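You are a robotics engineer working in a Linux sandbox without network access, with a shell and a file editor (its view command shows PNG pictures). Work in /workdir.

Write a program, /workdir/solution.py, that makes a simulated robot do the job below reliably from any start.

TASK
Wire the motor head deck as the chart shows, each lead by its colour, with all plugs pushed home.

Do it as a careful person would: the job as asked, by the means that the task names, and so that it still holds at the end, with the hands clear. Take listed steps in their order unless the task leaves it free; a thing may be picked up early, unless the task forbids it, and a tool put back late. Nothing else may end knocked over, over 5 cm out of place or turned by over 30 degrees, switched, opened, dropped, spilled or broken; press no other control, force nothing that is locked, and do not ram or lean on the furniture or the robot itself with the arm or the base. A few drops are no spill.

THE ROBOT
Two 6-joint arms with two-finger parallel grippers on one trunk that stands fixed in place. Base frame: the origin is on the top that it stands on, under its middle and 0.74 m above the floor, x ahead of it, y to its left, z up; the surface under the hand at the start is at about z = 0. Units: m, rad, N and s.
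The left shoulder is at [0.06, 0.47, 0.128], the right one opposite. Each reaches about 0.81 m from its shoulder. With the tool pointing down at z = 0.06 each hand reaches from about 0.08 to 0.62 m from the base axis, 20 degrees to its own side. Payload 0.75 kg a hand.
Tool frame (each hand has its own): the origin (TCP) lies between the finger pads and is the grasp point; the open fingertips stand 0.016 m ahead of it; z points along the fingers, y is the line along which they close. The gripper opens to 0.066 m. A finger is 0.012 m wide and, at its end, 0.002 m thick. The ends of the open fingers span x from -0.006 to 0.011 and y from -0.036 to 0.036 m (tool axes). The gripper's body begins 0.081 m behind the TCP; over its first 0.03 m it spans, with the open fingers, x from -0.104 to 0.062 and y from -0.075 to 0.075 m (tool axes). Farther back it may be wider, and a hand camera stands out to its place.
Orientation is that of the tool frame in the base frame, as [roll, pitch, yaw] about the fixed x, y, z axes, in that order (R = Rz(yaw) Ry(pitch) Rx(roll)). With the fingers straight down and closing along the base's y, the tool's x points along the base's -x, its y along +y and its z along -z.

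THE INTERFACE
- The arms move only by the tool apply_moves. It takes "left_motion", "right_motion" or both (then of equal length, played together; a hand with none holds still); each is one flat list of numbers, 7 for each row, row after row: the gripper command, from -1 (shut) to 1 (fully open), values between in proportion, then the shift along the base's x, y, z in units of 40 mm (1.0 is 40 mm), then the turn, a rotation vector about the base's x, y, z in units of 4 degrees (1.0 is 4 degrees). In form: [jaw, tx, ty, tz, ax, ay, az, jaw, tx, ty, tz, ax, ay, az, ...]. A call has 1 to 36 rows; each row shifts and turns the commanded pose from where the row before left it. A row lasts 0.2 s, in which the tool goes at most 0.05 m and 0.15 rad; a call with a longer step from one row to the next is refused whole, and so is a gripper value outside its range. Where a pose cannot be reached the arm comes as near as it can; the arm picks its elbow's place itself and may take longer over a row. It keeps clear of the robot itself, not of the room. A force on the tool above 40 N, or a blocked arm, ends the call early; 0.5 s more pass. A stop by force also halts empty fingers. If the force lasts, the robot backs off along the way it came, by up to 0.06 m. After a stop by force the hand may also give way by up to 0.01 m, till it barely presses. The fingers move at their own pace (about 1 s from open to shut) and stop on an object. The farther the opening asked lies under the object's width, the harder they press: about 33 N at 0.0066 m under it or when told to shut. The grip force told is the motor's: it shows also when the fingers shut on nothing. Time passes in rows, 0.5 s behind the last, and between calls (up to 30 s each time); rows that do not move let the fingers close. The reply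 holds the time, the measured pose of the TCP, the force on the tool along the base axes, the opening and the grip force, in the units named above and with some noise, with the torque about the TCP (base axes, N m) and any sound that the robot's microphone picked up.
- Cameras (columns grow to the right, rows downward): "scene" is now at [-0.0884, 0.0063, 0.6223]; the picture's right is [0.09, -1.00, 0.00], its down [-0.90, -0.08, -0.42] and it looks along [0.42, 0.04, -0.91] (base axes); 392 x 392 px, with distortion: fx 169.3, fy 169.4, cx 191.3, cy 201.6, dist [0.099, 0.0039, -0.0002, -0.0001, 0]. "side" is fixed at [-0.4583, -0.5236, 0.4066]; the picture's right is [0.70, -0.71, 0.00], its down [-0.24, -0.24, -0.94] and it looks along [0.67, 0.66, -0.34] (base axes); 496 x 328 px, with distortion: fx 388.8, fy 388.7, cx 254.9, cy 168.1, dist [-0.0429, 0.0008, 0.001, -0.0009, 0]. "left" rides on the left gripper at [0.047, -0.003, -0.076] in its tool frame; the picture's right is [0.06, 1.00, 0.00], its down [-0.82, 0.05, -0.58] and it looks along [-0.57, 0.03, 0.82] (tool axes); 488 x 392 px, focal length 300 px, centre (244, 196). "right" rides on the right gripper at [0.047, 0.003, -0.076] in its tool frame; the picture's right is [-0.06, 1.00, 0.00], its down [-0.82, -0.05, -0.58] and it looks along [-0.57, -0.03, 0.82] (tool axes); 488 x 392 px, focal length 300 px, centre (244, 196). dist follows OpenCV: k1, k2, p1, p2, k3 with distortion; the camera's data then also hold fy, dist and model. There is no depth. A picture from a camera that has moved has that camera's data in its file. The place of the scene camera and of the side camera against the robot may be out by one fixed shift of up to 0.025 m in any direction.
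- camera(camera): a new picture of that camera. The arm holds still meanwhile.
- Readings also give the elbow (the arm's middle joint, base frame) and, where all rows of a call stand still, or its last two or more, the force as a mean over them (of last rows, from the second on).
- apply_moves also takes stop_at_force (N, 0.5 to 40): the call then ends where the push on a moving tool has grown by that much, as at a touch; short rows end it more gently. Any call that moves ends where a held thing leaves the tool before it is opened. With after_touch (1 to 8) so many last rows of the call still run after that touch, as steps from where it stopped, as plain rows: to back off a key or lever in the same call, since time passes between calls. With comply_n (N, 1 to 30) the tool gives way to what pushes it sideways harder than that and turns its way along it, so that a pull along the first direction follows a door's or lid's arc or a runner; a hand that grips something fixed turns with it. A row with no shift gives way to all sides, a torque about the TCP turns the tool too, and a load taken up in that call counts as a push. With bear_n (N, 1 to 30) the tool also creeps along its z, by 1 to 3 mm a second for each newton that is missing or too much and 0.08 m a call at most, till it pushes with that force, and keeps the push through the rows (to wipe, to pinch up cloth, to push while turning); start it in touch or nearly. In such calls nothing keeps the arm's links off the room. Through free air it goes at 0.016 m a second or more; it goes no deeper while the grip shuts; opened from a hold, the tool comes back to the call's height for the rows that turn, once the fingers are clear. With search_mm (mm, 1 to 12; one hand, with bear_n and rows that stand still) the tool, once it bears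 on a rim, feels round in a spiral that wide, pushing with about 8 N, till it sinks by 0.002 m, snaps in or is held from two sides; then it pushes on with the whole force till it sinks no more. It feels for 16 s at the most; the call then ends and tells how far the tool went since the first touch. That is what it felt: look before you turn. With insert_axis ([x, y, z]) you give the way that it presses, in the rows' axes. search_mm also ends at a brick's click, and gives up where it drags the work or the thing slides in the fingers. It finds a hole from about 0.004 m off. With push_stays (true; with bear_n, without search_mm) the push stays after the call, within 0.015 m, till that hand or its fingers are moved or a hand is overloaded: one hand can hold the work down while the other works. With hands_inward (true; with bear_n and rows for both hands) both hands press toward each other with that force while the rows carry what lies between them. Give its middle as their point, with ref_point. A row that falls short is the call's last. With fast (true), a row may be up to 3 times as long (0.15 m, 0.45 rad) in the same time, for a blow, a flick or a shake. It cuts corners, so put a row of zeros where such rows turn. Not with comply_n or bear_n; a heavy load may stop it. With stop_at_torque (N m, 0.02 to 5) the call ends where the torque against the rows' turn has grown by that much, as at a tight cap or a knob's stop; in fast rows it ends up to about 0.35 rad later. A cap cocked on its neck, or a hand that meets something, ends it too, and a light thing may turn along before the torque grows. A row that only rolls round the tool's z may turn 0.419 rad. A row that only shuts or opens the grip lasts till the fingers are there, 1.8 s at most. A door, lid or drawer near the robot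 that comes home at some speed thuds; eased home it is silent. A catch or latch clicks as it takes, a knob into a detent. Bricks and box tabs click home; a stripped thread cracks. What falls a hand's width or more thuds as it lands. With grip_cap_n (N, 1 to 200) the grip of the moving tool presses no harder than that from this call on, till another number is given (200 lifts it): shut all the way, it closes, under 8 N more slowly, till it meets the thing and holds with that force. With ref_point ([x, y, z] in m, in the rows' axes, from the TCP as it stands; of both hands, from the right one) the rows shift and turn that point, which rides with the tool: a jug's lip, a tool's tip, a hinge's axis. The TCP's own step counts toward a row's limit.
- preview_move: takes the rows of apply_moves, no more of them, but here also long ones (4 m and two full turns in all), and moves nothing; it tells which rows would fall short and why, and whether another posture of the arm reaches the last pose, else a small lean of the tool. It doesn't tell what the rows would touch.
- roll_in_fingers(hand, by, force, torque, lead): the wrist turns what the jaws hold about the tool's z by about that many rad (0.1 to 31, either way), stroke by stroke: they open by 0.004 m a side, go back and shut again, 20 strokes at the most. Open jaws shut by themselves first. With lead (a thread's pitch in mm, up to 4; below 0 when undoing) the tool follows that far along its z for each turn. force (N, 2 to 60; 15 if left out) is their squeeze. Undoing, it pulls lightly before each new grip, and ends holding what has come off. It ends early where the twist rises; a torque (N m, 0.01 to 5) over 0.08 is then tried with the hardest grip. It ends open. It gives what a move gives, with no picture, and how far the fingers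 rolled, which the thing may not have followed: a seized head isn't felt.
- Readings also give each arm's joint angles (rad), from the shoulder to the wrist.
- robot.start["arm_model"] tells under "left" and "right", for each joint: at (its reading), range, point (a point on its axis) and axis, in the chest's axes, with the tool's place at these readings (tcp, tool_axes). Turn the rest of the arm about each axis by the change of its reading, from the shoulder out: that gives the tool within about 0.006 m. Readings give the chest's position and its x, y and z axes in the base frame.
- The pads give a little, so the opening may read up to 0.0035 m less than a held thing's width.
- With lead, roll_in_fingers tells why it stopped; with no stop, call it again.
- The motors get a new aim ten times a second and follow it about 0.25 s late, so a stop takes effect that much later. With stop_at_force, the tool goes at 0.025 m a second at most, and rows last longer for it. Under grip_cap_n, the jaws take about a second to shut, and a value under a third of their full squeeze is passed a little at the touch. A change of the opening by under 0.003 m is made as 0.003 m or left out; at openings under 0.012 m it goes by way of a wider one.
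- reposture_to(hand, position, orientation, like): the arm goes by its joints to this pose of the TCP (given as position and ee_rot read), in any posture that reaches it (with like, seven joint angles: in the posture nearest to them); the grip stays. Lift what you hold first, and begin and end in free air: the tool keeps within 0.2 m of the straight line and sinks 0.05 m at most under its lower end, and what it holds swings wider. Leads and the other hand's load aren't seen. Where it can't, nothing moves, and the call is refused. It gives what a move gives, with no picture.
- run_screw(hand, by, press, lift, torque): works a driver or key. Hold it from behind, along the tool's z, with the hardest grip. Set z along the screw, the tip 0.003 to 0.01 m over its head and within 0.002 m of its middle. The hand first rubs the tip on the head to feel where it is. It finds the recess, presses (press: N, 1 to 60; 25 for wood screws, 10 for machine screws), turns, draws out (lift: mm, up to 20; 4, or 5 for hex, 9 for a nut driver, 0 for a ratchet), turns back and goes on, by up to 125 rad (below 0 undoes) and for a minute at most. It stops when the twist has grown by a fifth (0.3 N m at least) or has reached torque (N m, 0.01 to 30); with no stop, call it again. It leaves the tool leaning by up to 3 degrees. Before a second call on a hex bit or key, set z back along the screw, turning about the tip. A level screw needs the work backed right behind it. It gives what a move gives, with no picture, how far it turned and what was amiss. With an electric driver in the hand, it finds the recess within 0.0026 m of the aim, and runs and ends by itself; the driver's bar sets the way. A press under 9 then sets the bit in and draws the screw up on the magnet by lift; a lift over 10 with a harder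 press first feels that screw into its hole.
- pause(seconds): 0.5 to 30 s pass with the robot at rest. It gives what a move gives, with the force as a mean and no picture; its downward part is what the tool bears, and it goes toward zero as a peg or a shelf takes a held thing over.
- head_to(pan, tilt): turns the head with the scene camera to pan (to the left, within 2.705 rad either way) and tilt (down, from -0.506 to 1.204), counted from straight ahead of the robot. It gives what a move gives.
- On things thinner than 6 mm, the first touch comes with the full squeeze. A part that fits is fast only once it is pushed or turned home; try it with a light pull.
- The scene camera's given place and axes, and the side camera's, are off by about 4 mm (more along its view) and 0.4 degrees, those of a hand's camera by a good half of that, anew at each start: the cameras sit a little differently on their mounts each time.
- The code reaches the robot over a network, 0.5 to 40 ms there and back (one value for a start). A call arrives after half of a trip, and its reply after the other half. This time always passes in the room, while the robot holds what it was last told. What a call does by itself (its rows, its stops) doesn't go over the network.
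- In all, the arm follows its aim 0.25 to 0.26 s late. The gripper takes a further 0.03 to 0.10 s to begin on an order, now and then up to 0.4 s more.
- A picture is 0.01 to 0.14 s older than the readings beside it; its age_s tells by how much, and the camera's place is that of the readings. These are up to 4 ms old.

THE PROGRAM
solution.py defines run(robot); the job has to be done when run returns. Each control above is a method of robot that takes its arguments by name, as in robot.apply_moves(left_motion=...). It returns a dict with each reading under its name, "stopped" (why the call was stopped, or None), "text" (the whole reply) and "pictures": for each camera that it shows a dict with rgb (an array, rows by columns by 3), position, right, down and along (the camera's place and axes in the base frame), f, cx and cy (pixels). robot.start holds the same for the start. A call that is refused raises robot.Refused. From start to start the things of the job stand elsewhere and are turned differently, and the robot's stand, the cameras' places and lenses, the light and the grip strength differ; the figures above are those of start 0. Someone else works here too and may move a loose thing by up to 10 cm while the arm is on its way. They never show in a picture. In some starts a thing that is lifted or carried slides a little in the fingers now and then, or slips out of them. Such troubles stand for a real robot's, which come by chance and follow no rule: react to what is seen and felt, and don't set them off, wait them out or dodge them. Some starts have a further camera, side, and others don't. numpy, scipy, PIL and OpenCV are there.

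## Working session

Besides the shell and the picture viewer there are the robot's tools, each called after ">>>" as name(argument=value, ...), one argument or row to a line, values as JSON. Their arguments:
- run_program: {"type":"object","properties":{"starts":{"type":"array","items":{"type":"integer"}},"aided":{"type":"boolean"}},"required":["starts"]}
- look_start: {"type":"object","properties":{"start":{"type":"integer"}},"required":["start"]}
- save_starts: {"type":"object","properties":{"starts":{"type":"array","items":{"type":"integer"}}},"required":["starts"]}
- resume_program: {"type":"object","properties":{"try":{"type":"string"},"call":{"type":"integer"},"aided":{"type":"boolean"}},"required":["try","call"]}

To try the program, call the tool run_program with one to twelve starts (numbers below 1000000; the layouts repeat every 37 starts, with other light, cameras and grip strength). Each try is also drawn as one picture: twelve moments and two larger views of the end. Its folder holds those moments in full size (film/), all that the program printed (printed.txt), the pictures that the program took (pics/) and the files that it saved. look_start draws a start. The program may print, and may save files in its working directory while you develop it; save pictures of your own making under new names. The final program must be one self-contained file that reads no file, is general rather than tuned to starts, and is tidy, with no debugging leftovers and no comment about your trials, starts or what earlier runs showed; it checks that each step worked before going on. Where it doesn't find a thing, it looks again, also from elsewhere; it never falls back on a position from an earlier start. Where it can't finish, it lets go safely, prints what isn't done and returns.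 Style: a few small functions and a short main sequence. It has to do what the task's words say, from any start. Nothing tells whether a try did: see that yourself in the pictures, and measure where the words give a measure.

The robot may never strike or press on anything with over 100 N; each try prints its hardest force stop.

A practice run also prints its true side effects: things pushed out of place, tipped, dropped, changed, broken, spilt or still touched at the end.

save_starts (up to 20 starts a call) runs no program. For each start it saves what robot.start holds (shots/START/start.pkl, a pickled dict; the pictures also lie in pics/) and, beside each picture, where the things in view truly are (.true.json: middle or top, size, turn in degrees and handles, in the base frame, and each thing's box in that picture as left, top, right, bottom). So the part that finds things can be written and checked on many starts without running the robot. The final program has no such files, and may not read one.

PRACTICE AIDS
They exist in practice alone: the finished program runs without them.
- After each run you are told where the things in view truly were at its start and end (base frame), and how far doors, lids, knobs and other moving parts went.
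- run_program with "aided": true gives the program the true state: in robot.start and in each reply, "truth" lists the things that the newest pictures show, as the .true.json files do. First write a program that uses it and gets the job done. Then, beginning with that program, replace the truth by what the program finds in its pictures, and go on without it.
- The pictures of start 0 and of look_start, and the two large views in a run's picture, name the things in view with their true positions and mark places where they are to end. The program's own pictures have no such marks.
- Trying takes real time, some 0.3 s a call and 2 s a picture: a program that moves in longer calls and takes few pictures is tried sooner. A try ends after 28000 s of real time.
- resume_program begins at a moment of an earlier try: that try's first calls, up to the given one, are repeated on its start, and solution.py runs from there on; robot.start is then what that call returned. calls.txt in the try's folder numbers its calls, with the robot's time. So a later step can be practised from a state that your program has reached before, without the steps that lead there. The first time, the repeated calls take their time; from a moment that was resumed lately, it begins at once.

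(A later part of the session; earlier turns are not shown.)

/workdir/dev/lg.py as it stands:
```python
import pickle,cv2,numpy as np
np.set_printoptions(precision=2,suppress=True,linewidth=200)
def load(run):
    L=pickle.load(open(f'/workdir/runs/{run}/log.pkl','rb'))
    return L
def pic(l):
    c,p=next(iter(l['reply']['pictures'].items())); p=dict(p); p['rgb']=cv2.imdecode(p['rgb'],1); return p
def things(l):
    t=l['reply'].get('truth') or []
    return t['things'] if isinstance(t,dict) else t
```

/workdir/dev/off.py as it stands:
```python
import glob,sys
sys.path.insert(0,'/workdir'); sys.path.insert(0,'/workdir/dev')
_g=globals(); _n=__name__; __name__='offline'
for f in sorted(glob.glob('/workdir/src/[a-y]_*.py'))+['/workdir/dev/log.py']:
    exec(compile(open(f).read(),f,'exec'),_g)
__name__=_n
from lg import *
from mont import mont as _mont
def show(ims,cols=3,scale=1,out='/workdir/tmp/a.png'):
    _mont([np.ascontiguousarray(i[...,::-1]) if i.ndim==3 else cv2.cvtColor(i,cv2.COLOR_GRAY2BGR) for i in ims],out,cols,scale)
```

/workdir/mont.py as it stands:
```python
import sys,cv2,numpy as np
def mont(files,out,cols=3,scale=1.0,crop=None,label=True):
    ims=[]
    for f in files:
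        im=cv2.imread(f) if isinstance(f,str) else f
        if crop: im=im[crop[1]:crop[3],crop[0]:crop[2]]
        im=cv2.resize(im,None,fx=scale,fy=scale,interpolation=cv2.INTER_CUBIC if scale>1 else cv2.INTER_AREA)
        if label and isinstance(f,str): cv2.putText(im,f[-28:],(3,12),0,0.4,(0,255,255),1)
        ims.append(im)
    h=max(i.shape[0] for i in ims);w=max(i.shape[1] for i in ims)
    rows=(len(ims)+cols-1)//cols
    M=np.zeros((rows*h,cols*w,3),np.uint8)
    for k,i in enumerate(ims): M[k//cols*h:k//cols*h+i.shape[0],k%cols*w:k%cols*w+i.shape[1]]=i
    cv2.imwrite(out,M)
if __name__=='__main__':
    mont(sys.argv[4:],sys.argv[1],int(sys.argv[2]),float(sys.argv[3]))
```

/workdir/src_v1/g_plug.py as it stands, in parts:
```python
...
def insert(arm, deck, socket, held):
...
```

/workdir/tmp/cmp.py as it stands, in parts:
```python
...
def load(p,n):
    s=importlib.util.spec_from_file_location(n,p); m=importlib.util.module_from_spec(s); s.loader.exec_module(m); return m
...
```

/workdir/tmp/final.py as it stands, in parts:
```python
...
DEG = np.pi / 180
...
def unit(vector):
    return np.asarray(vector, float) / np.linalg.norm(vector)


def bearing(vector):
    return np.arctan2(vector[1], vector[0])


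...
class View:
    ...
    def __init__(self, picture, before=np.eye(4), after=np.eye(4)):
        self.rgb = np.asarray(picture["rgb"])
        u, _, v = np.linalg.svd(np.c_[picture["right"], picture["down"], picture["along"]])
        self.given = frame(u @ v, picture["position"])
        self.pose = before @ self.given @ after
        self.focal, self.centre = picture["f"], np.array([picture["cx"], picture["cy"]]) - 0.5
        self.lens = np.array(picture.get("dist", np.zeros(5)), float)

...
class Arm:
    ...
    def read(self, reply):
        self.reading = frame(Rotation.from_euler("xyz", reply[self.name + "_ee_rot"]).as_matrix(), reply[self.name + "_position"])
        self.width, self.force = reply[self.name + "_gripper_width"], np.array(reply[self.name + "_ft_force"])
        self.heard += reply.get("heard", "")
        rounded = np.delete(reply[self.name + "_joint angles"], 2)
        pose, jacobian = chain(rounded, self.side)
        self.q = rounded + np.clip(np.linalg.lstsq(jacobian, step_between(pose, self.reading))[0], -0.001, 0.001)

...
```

```bash
cd /workdir; cat runs/049_start34/notes.txt | cut -c1-220 | tail -14; python3 - <<'E'
import glob,cv2,sys,json
sys.path.insert(0,'.')
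from mont import mont
F=sorted(glob.glob('runs/049_start34/pics/*.png'),key=lambda f:int(f.split('/')[-1].split('_')[0]))[-9:]
mont([cv2.imread(f) for f in F],'tmp/a.png',3,1.1)
E
```

```text
 926.0 #76 held 5.6 slant 27 slid [-0.37  0.   -0.99] None
 926.0 #76 route 80
 926.0 #76 beyond [75]
 942.5 #81 over MAINS E 0.57 [-0.8 -0.6] None
 958.6 #94 probe NO  [0.95 0.67 0.86] [ 0.84 -0.32 -1.68] [-1.2   1.52  6.6 ] [ 0.76 -0.25 -2.28] [-1.06  2.32  9.2 ] None
 962.3 #99 probe YES [-0.47 -0.16 -1.07] [-0.17  0.23 -5.51] [1.24 2.65 5.5 ] None
 963.1 #102 push [-0. -0. -8.] [  0.13  -0.43 -10.8 ] [-2.  -0.9 13.8]
 963.9 #103 push [ -1.    -0.45 -15.  ] [  0.23  -0.42 -13.09] [-2.1  1.6 19.2]
 964.6 #104    !  [('heard', 'snap')]
 964.6 #104 push [ -2.05   0.35 -22.  ] [  0.16  -0.61 -13.62] [ 1.3 -1.5 26.1]
 965.4 #105 push [ -1.4  -0.4 -29. ] [  0.62  -0.19 -14.48] [ 1.7 -0.9 30.6]
 966.1 #107 HOME None
 972.2 #112 check [0.59 0.55 0.57 0.6  0.58 0.23 0.63 0.58 0.58 0.34 0.49 0.69]
 973.5 #114 check [0.61 0.67 0.63 0.51 0.58 0.39 0.61 0.59 0.56 0.35 0.68 0.59]
```

View /workdir/tmp/a.png

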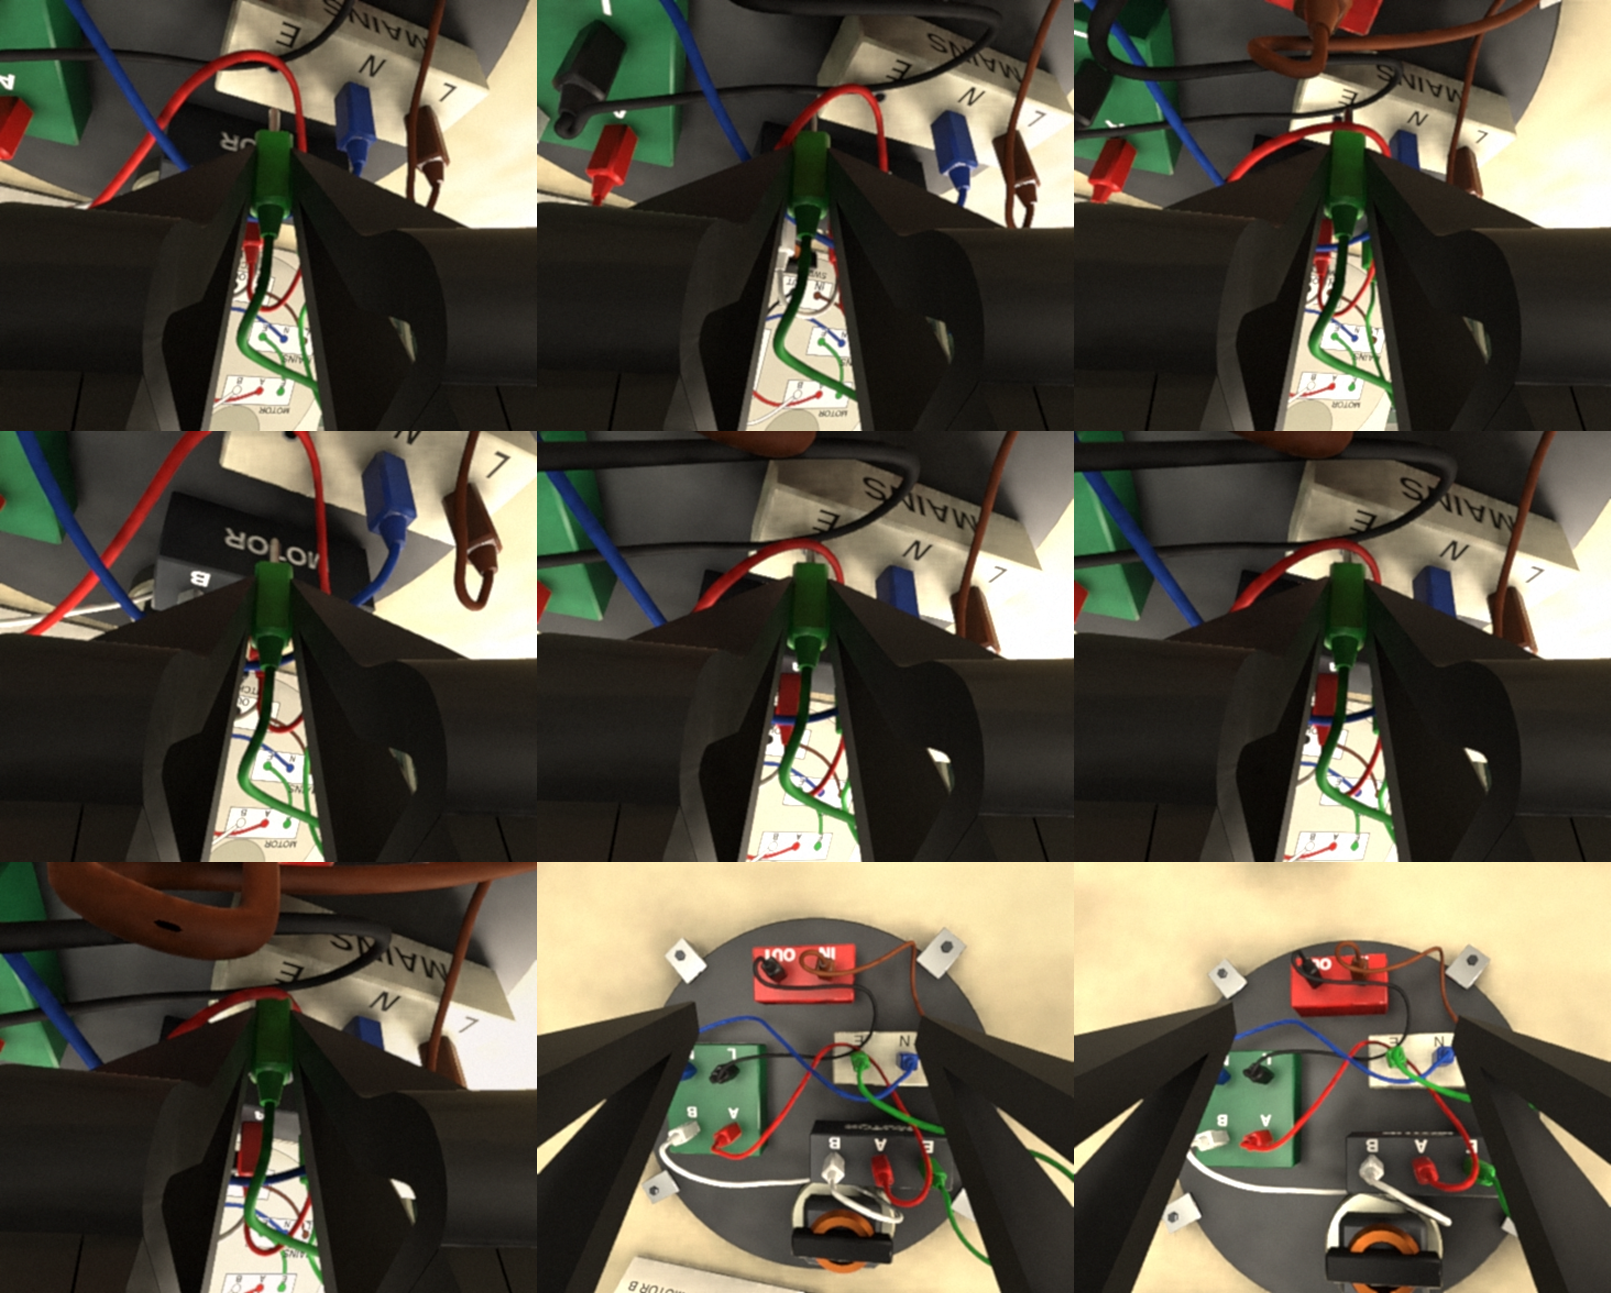

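```bash
cd /workdir; cat runs/049_start34/notes.txt | cut -c1-160 | tail -24 | head -10; python3 - <<'E'
import glob,cv2,sys,json
sys.path.insert(0,'.')
from mont import mont
F=sorted(glob.glob('runs/049_start34/pics/*.png'),key=lambda f:int(f.split('/')[-1].split('_')[0]))[-17:-11]
mont([cv2.imread(f) for f in F],'tmp/a.png',3,1.1)
E
```

```text
 864.8 #32 green hover 0.92 [ 0.22 -0.45] 122 crowd 0.0
 867.9 #36 down [0.08 0.46 0.22] lean 30
 869.2 #37 width 12.200000000000001
 879.2 #42 swing 79 [ 2.54  1.6  -0.74] [ 2.4 -1.3 -1.4]
 882.1 #47 held 6.1 slant 26 slid [-0.51 -0.03 -0.31] None
 882.1 #47 route 40
 882.1 #47 beyond [75]
 901.8 #53 over MAINS E 0.69 [-0.4 -0.4] None
 918.0 #66 probe YES [-0.66  1.96  1.12] [-0.03 -0.13 -4.51] [-2.38  2.04  4.1 ] [-0.34 -0.25 -7.89] [-3.51  3.19  5.9 ] None
 918.0 #69 FAILED None
```

View /workdir/tmp/a.png

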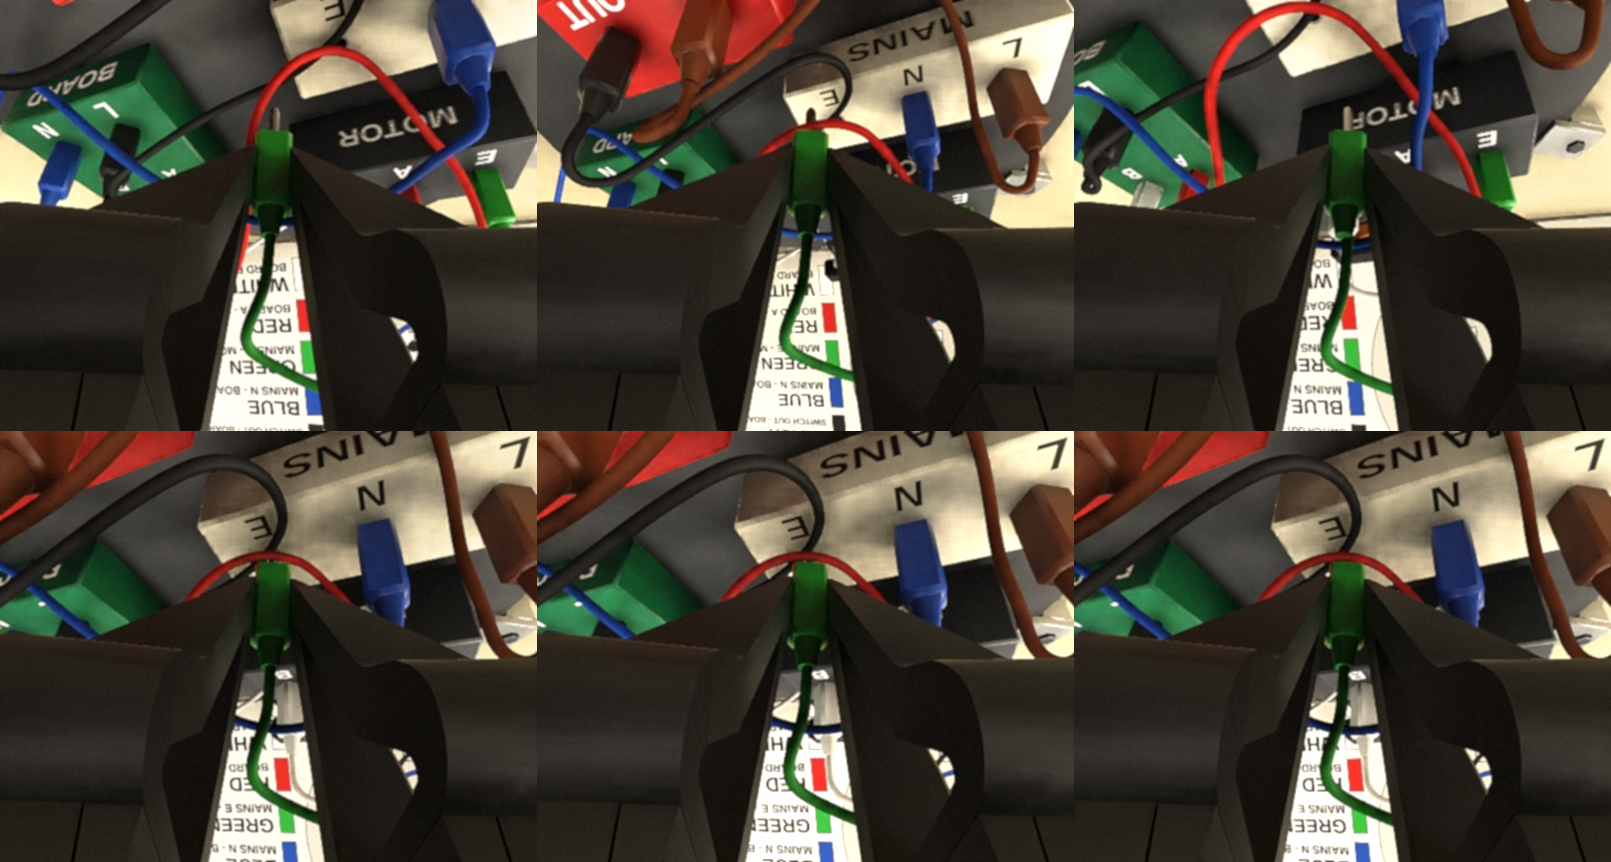

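```bash
cd /workdir; python3 - <<'E'
import glob,cv2,sys,json,os
sys.path.insert(0,'.')
from mont import mont
ims=[]
for run in sorted(glob.glob('runs/04[3-7]_*')):
    F=sorted(glob.glob(run+'/pics/*.png'),key=lambda f:int(f.split('/')[-1].split('_')[0]))
    f=F[-3] if os.path.exists(run+'/log.pkl') else F[-2]
    im=cv2.resize(cv2.imread(f)[60:330,120:370],None,fx=1.3,fy=1.3,interpolation=cv2.INTER_CUBIC); cv2.putText(im,run.split('/')[-1].replace('start',''),(4,16),0,0.6,(255,0,255),2); ims.append(im)
print(len(ims)); mont(ims[:15],'tmp/a.png',5,1.15); mont(ims[15:],'tmp/b.png',5,1.15)
E
```

```text
29
```

View /workdir/tmp/a.png

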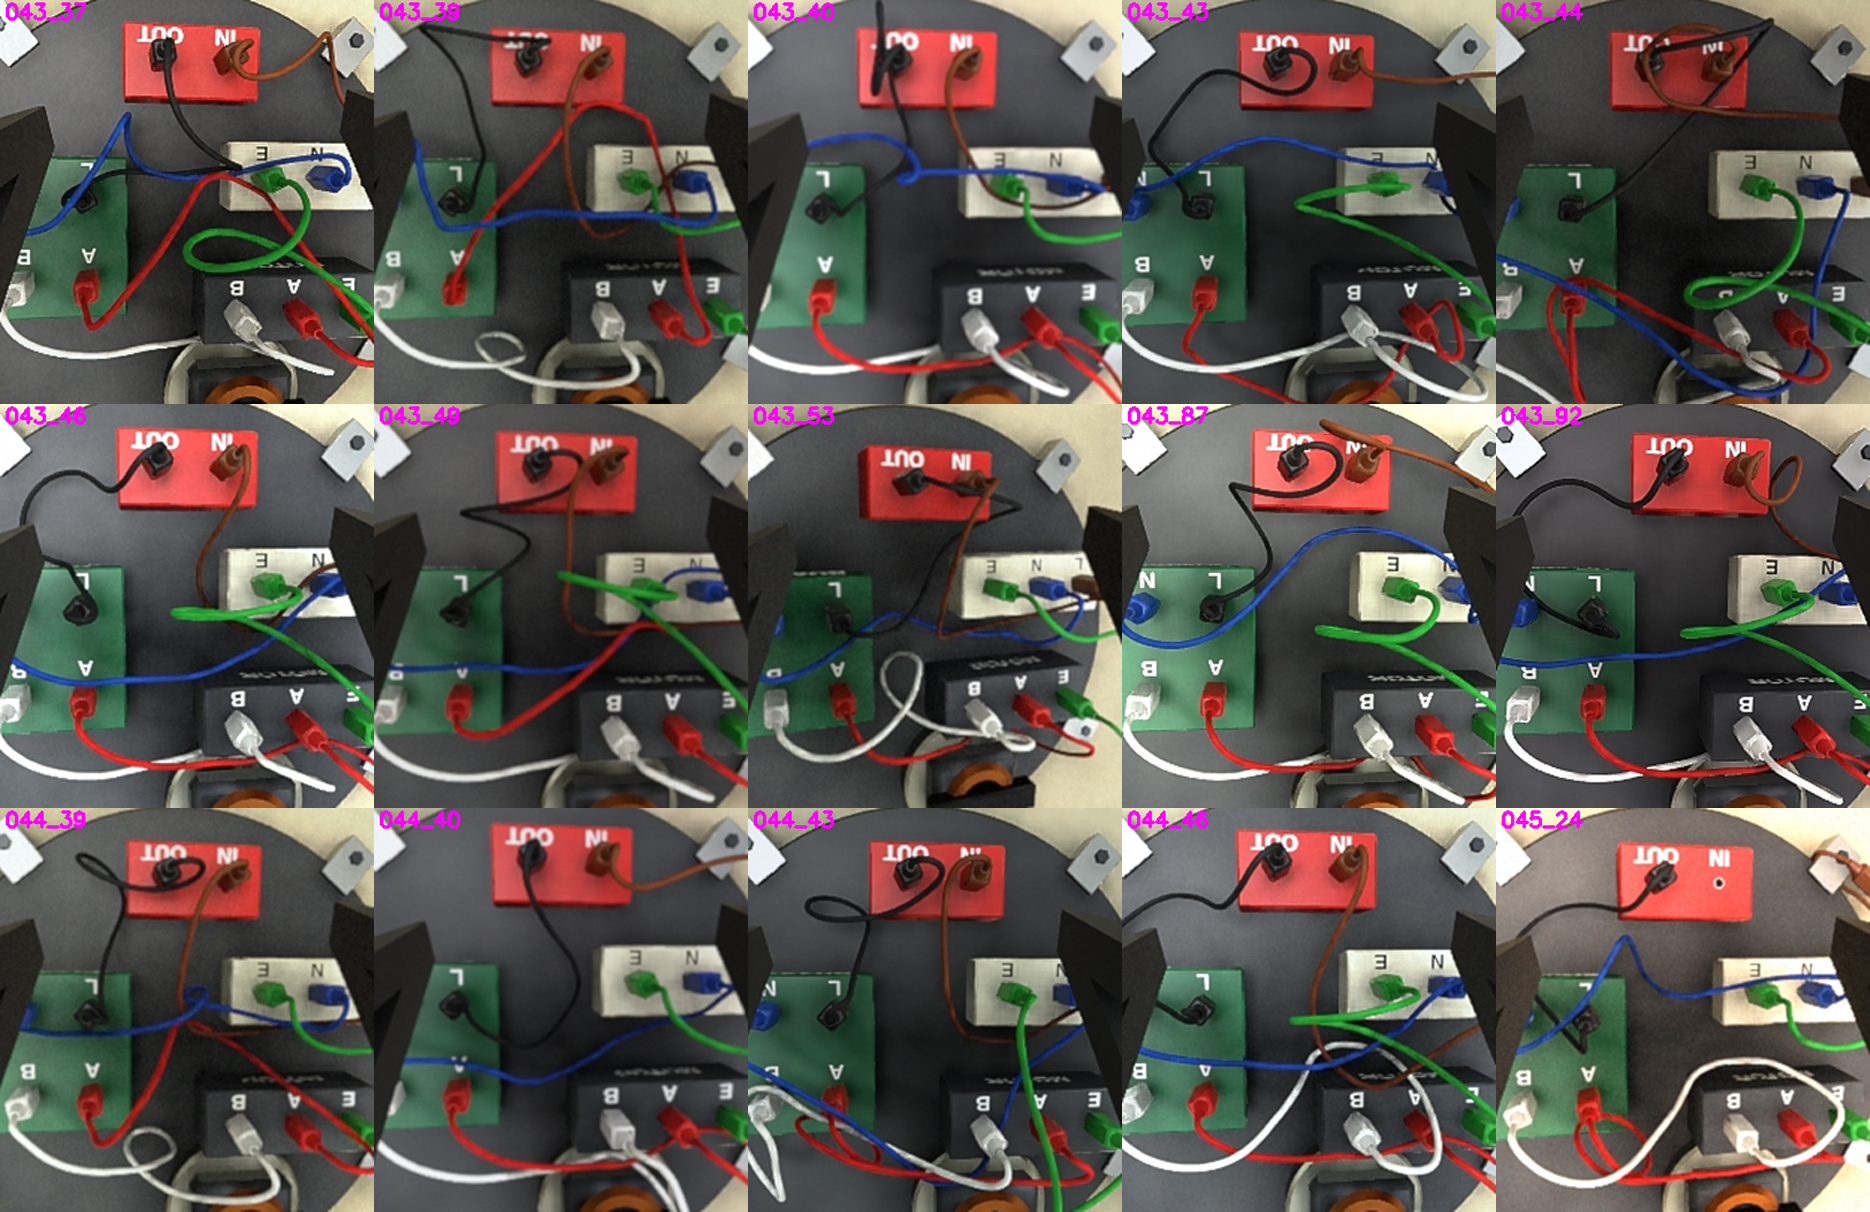

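View /workdir/tmp/b.png

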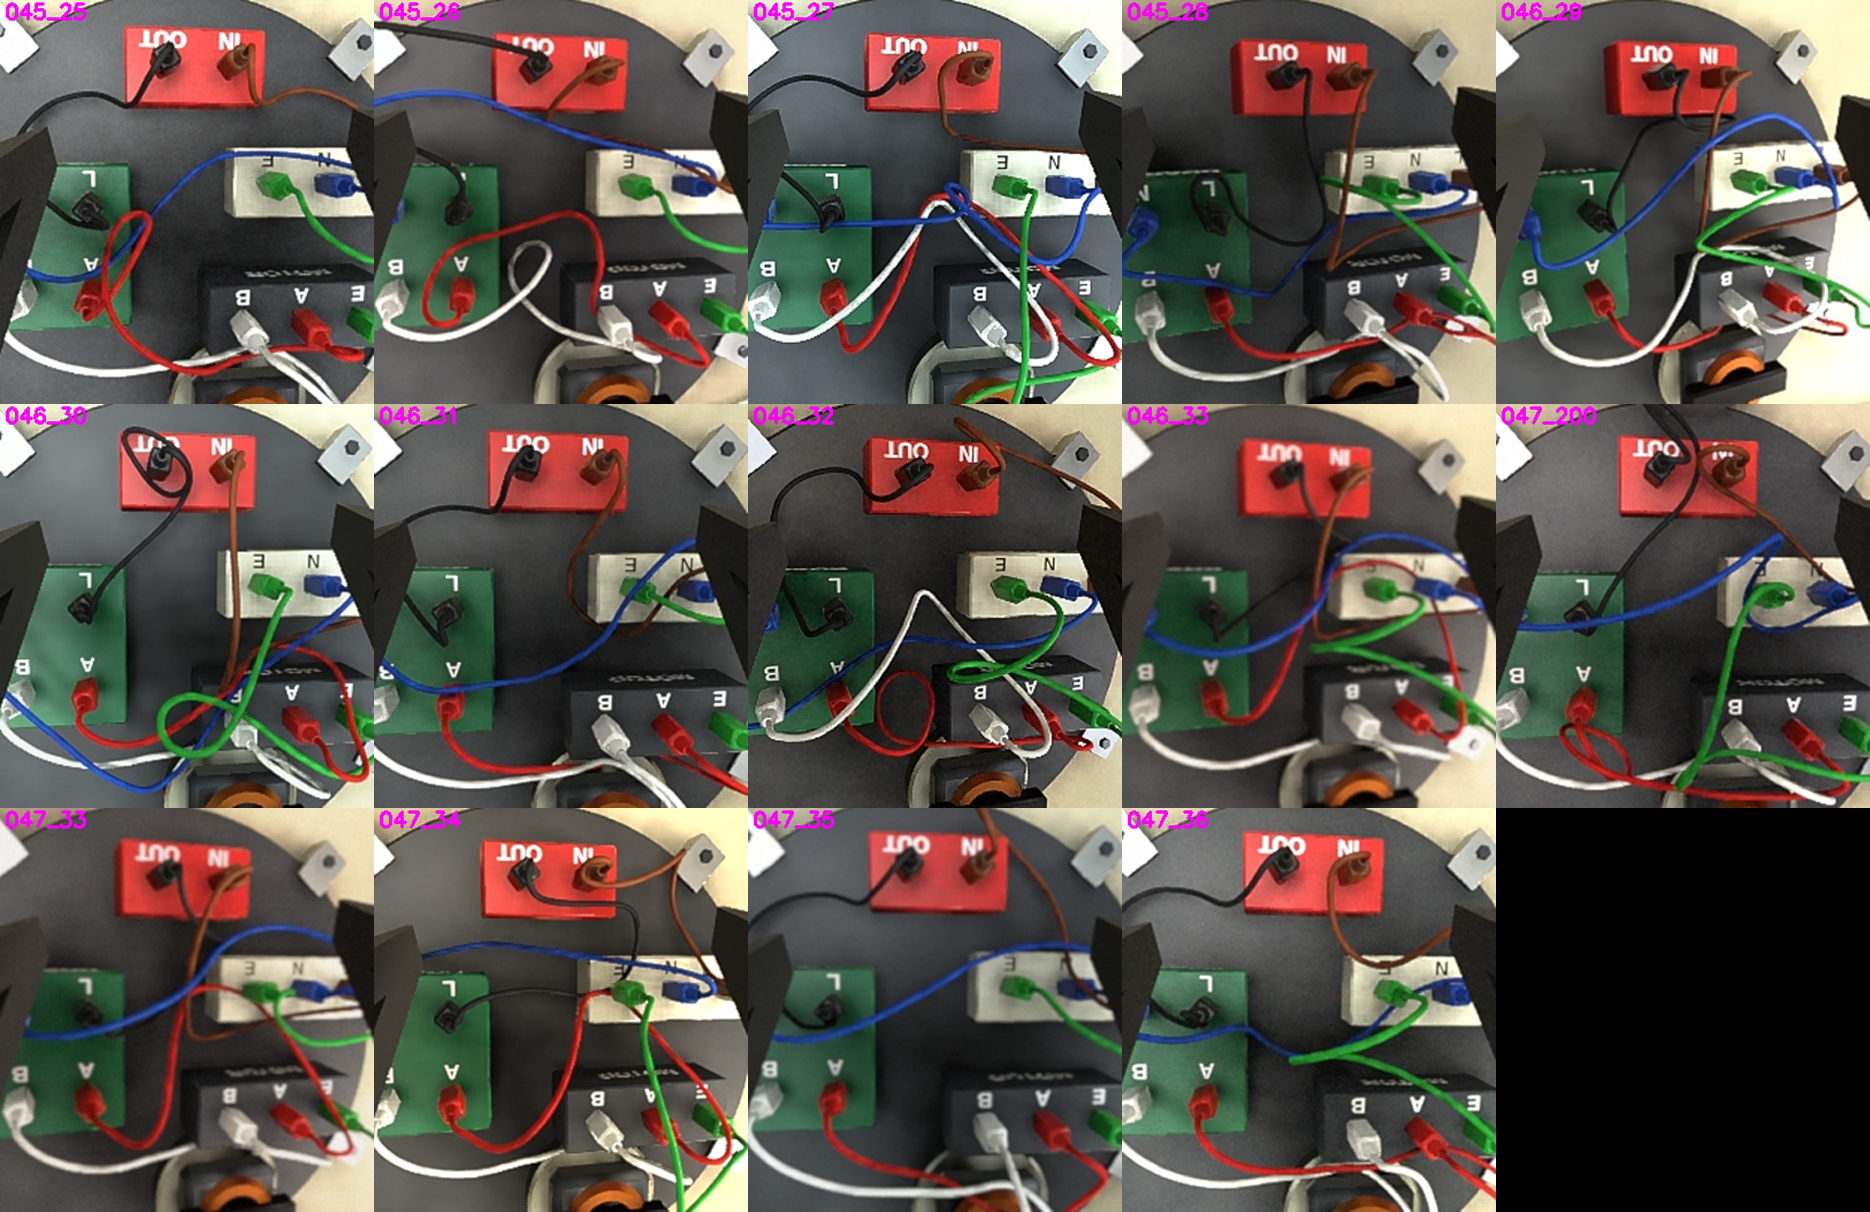

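```bash
cd /workdir/dev; cat > t110.py <<'E'
from off import *
import json
bad={'043_37','043_39','043_49','044_39','045_27','046_30','046_33','047_33','047_34'}; R=[]
for run in sorted(glob.glob('/workdir/runs/04[3-7]_*')):
    name=run.split('/')[-1].replace('start',''); T=[]
    for f in sorted(glob.glob(run+'/pics/*_right.json'),key=lambda f:int(f.split('/')[-1].split('_')[0])):
        j=json.load(open(f)); p=np.array(j['position']); ray=unit(np.array(j['along'])-0.3*np.array(j['down'])); tip=p+0.117*ray
        if p[2]<0.165 and j['along'][2]>-0.85: T.append((tip,bearing(np.cross(j['right'],Z)),p))
    if not T: continue
    base=T[0][0]
    xm=max(t[0][0] for t in T); C=[t for t in T if t[0][0]>xm-0.02]; ym=max(t[0][1] for t in C); C=[t for t in C if t[0][1]>ym-0.015]
    hs=[round(bearing(t[2]-t[0])/DEG) for t in C]
    R.append((hs[-1],name,name in bad,hs,C[-1][0].round(2)))
for r in sorted(R,key=lambda r:r[0]): print(*r)
E
python3 t110.py; grep -n "beyond\|carry_over" e4[0-4].py | head -20
```

```text
-149 045_28 False [-149, -149] [0.39 0.15 0.05]
99 043_49 True [100, 99] [ 0.36 -0.24  0.04]
99 043_53 False [105, 99] [ 0.4  -0.06  0.04]
101 047_200 False [100, 101, 101] [ 0.26 -0.18  0.04]
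102 045_24 False [101, 102] [ 0.37 -0.13  0.04]
103 043_40 False [103, 103] [ 0.36 -0.23  0.04]
103 044_40 False [103, 103] [ 0.36 -0.23  0.04]
103 046_30 True [103, 103] [ 0.41 -0.19  0.04]
104 043_44 False [104, 104] [ 0.41 -0.18  0.04]
104 045_25 False [104, 104, 104] [ 0.31 -0.23  0.04]
104 046_31 False [105, 104] [ 0.31 -0.18  0.04]
106 046_33 True [106, 106] [ 0.32 -0.09  0.04]
106 047_33 True [106, 106] [ 0.31 -0.09  0.03]
107 043_37 True [107, 107] [ 0.32 -0.13  0.04]
108 043_43 False [108, 108] [ 0.42 -0.18  0.04]
108 046_32 False [109, 108] [ 0.41 -0.13  0.04]
109 043_87 False [107, 109] [ 0.36 -0.23  0.04]
109 044_43 False [107, 109] [ 0.42 -0.18  0.04]
109 046_29 False [110, 110, 109, 109] [ 0.42 -0.08  0.04]
109 047_34 True [108, 109] [ 0.36 -0.13  0.04]
109 047_35 False [109, 109] [ 0.36 -0.17  0.04]
110 045_27 True [110, 110] [ 0.36 -0.13  0.04]
111 043_46 False [110, 111] [ 0.31 -0.18  0.04]
111 043_92 False [110, 111] [ 0.36 -0.23  0.04]
111 044_39 True [111, 111] [ 0.41 -0.18  0.04]
112 043_39 True [112, 111, 112] [ 0.41 -0.18  0.04]
112 044_46 False [112, 112] [ 0.32 -0.18  0.04]
114 045_26 False [113, 113, 114] [ 0.36 -0.13  0.04]
115 047_36 False [114, 115] [ 0.31 -0.18  0.04]
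e42.py:13:sub('f_pick.py','for beyond in (0.08, 0.1, 0.12)\n','for beyond in np.array([0.08, 0.1, 0.12]) + 0.015 * min(lead.misses, 3)\n')
e44.py:86:sub('f_pick.py','''        spots = [(angle, beyond) for angle in np.radians(range(85, 135, 5)) * arm.side for beyond in np.array([0.08, 0.1, 0.12]) + 0.015 * min(lead.misses, 3)
e44.py:88:        spots = [(angle, beyond) for angle in np.radians(range(85, 135, 5)) * arm.side for beyond in distances
e44.py:97:sub('g_plug.py','''*over(anchor, ahead, 0.07, 0.05, 0.03), *beyond, *beyond,''','''*over(anchor, ahead, 0.07, 0.05, 0.03),
e44.py:98:             *beyond, *beyond,''')
```

```bash
cd /workdir/dev; python3 - <<'E'
s=open('t110.py').read()
s=s.replace("if p[2]<0.165 and j['along'][2]>-0.85:","if p[2]<0.2 and j['along'][2]>-0.85 and 0.05<tip[2]<0.085:")
s=s.replace("xm=max(t[0][0] for t in T); C=[t for t in T if t[0][0]>xm-0.02]; ym=max(t[0][1] for t in C); C=[t for t in C if t[0][1]>ym-0.015]","ym=max(t[0][1] for t in T); C=[t for t in T if t[0][1]>ym-0.012]")
open('t110.py','w').write(s)
E
python3 t110.py; grep -n -B3 -A12 "def carry_over" ../src_v[5-9]/g_plug.py | grep -i "beyond\|ahead" | head -20
```

```text
-179 044_39 True [-179] [0.37 0.06 0.07]
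-179 047_200 False [-179] [0.23 0.05 0.07]
-179 047_36 False [180, -179] [0.28 0.07 0.06]
-177 043_87 False [-177] [0.32 0.01 0.07]
-177 043_92 False [-176, -177] [0.31 0.02 0.05]
-173 047_35 False [-173] [0.31 0.08 0.07]
-172 044_43 False [-172, -172, -172] [0.38 0.06 0.05]
-170 043_44 False [-170] [0.37 0.06 0.07]
-168 045_24 False [-168] [0.33 0.11 0.07]
-164 043_37 True [-164, -164] [0.28 0.11 0.06]
-164 045_27 True [-164, -164] [0.32 0.11 0.05]
-164 047_34 True [-165, -164] [0.33 0.11 0.06]
-159 046_32 False [-159, -159] [0.38 0.11 0.05]
-158 043_39 True [-159, -158] [0.36 0.06 0.05]
-155 043_43 False [-155] [0.38 0.06 0.07]
-151 046_33 True [-151, -151] [0.28 0.16 0.05]
-150 047_33 True [-151, -150] [0.28 0.16 0.05]
-149 045_28 False [-149] [0.38 0.16 0.07]
-148 043_53 False [-147, -148] [0.37 0.17 0.06]
-148 046_29 False [-137, -138, -137, -137, -147, -148] [0.38 0.17 0.06]
-135 045_26 False [-135] [0.32 0.11 0.07]
175 045_25 False [176, 175] [0.27 0.01 0.05]
177 046_30 True [177] [0.38 0.05 0.07]
178 043_49 True [178] [ 0.32 -0.    0.07]
178 044_40 False [179, 178, 178] [0.33 0.01 0.05]
178 044_46 False [179, 178, 178] [0.27 0.06 0.05]
178 046_31 False [178] [0.27 0.06 0.07]
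179 043_40 False [179, 179] [0.33 0.01 0.05]
179 043_46 False [179] [0.28 0.06 0.07]
../src_v6/g_plug.py-53-    place, here, ahead = deck.sockets[socket], carry(arm.tool(), held[:3, 3]), level(heading_of(pose))
../src_v6/g_plug.py-55-    beyond = over(place, unit(onward + 0.3 * ahead), 0.075, 0.06, 0.045, 0.03)
../src_v6/g_plug.py-56-    note("beyond", [round(np.linalg.norm((stop - pose)[:2, 3]) / MM) for stop in beyond])
../src_v6/g_plug.py-57-    arm.move(shifted(arm.tool(), (0.1 - here[2]) * Z), *over(here, ahead, 0), *over(anchor, ahead, 0.07, 0.05, 0.03), *beyond, *beyond, shifted(pose, 0.06 * Z))
../src_v7/g_plug.py-53-    place, here, ahead = deck.sockets[socket], carry(arm.tool(), held[:3, 3]), level(heading_of(pose))
../src_v7/g_plug.py-55-    beyond = over(place, unit(onward + 0.3 * ahead), 0.075, 0.06, 0.045, 0.03)
../src_v7/g_plug.py-56-    note("beyond", [round(np.linalg.norm((stop - pose)[:2, 3]) / MM) for stop in beyond])
../src_v7/g_plug.py-57-    arm.move(shifted(arm.tool(), (0.1 - here[2]) * Z), *over(here, ahead, 0), *over(anchor, ahead, 0.07, 0.05, 0.03), *beyond, *beyond, shifted(pose, 0.06 * Z))
../src_v8/g_plug.py-54-    place, here, ahead = deck.sockets[socket], carry(arm.tool(), held[:3, 3]), level(heading_of(pose))
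../src_v8/g_plug.py-56-    beyond = over(place, unit(onward + 0.3 * ahead), 0.075, 0.06, 0.045, 0.03)
../src_v8/g_plug.py-57-    note("beyond", [round(np.linalg.norm((stop - pose)[:2, 3]) / MM) for stop in beyond])
../src_v8/g_plug.py-58-    arm.move(shifted(arm.tool(), (0.1 - here[2]) * Z), *over(here, ahead, 0), *over(anchor, ahead, 0.07, 0.05, 0.03), *beyond, *beyond, shifted(pose, 0.06 * Z))
../src_v9/g_plug.py-54-    place, here, ahead = deck.sockets[socket], carry(arm.tool(), held[:3, 3]), level(heading_of(pose))
../src_v9/g_plug.py-56-    beyond = over(place, unit(onward + 0.3 * ahead), 0.075, 0.06, 0.045, 0.03)
../src_v9/g_plug.py-57-    note("beyond", [round(np.linalg.norm((stop - pose)[:2, 3]) / MM) for stop in beyond])
../src_v9/g_plug.py-58-    arm.move(shifted(arm.tool(), (0.1 - here[2]) * Z), *over(here, ahead, 0), *over(anchor, ahead, 0.07, 0.05, 0.03), *beyond, *beyond, shifted(pose, 0.06 * Z))
```

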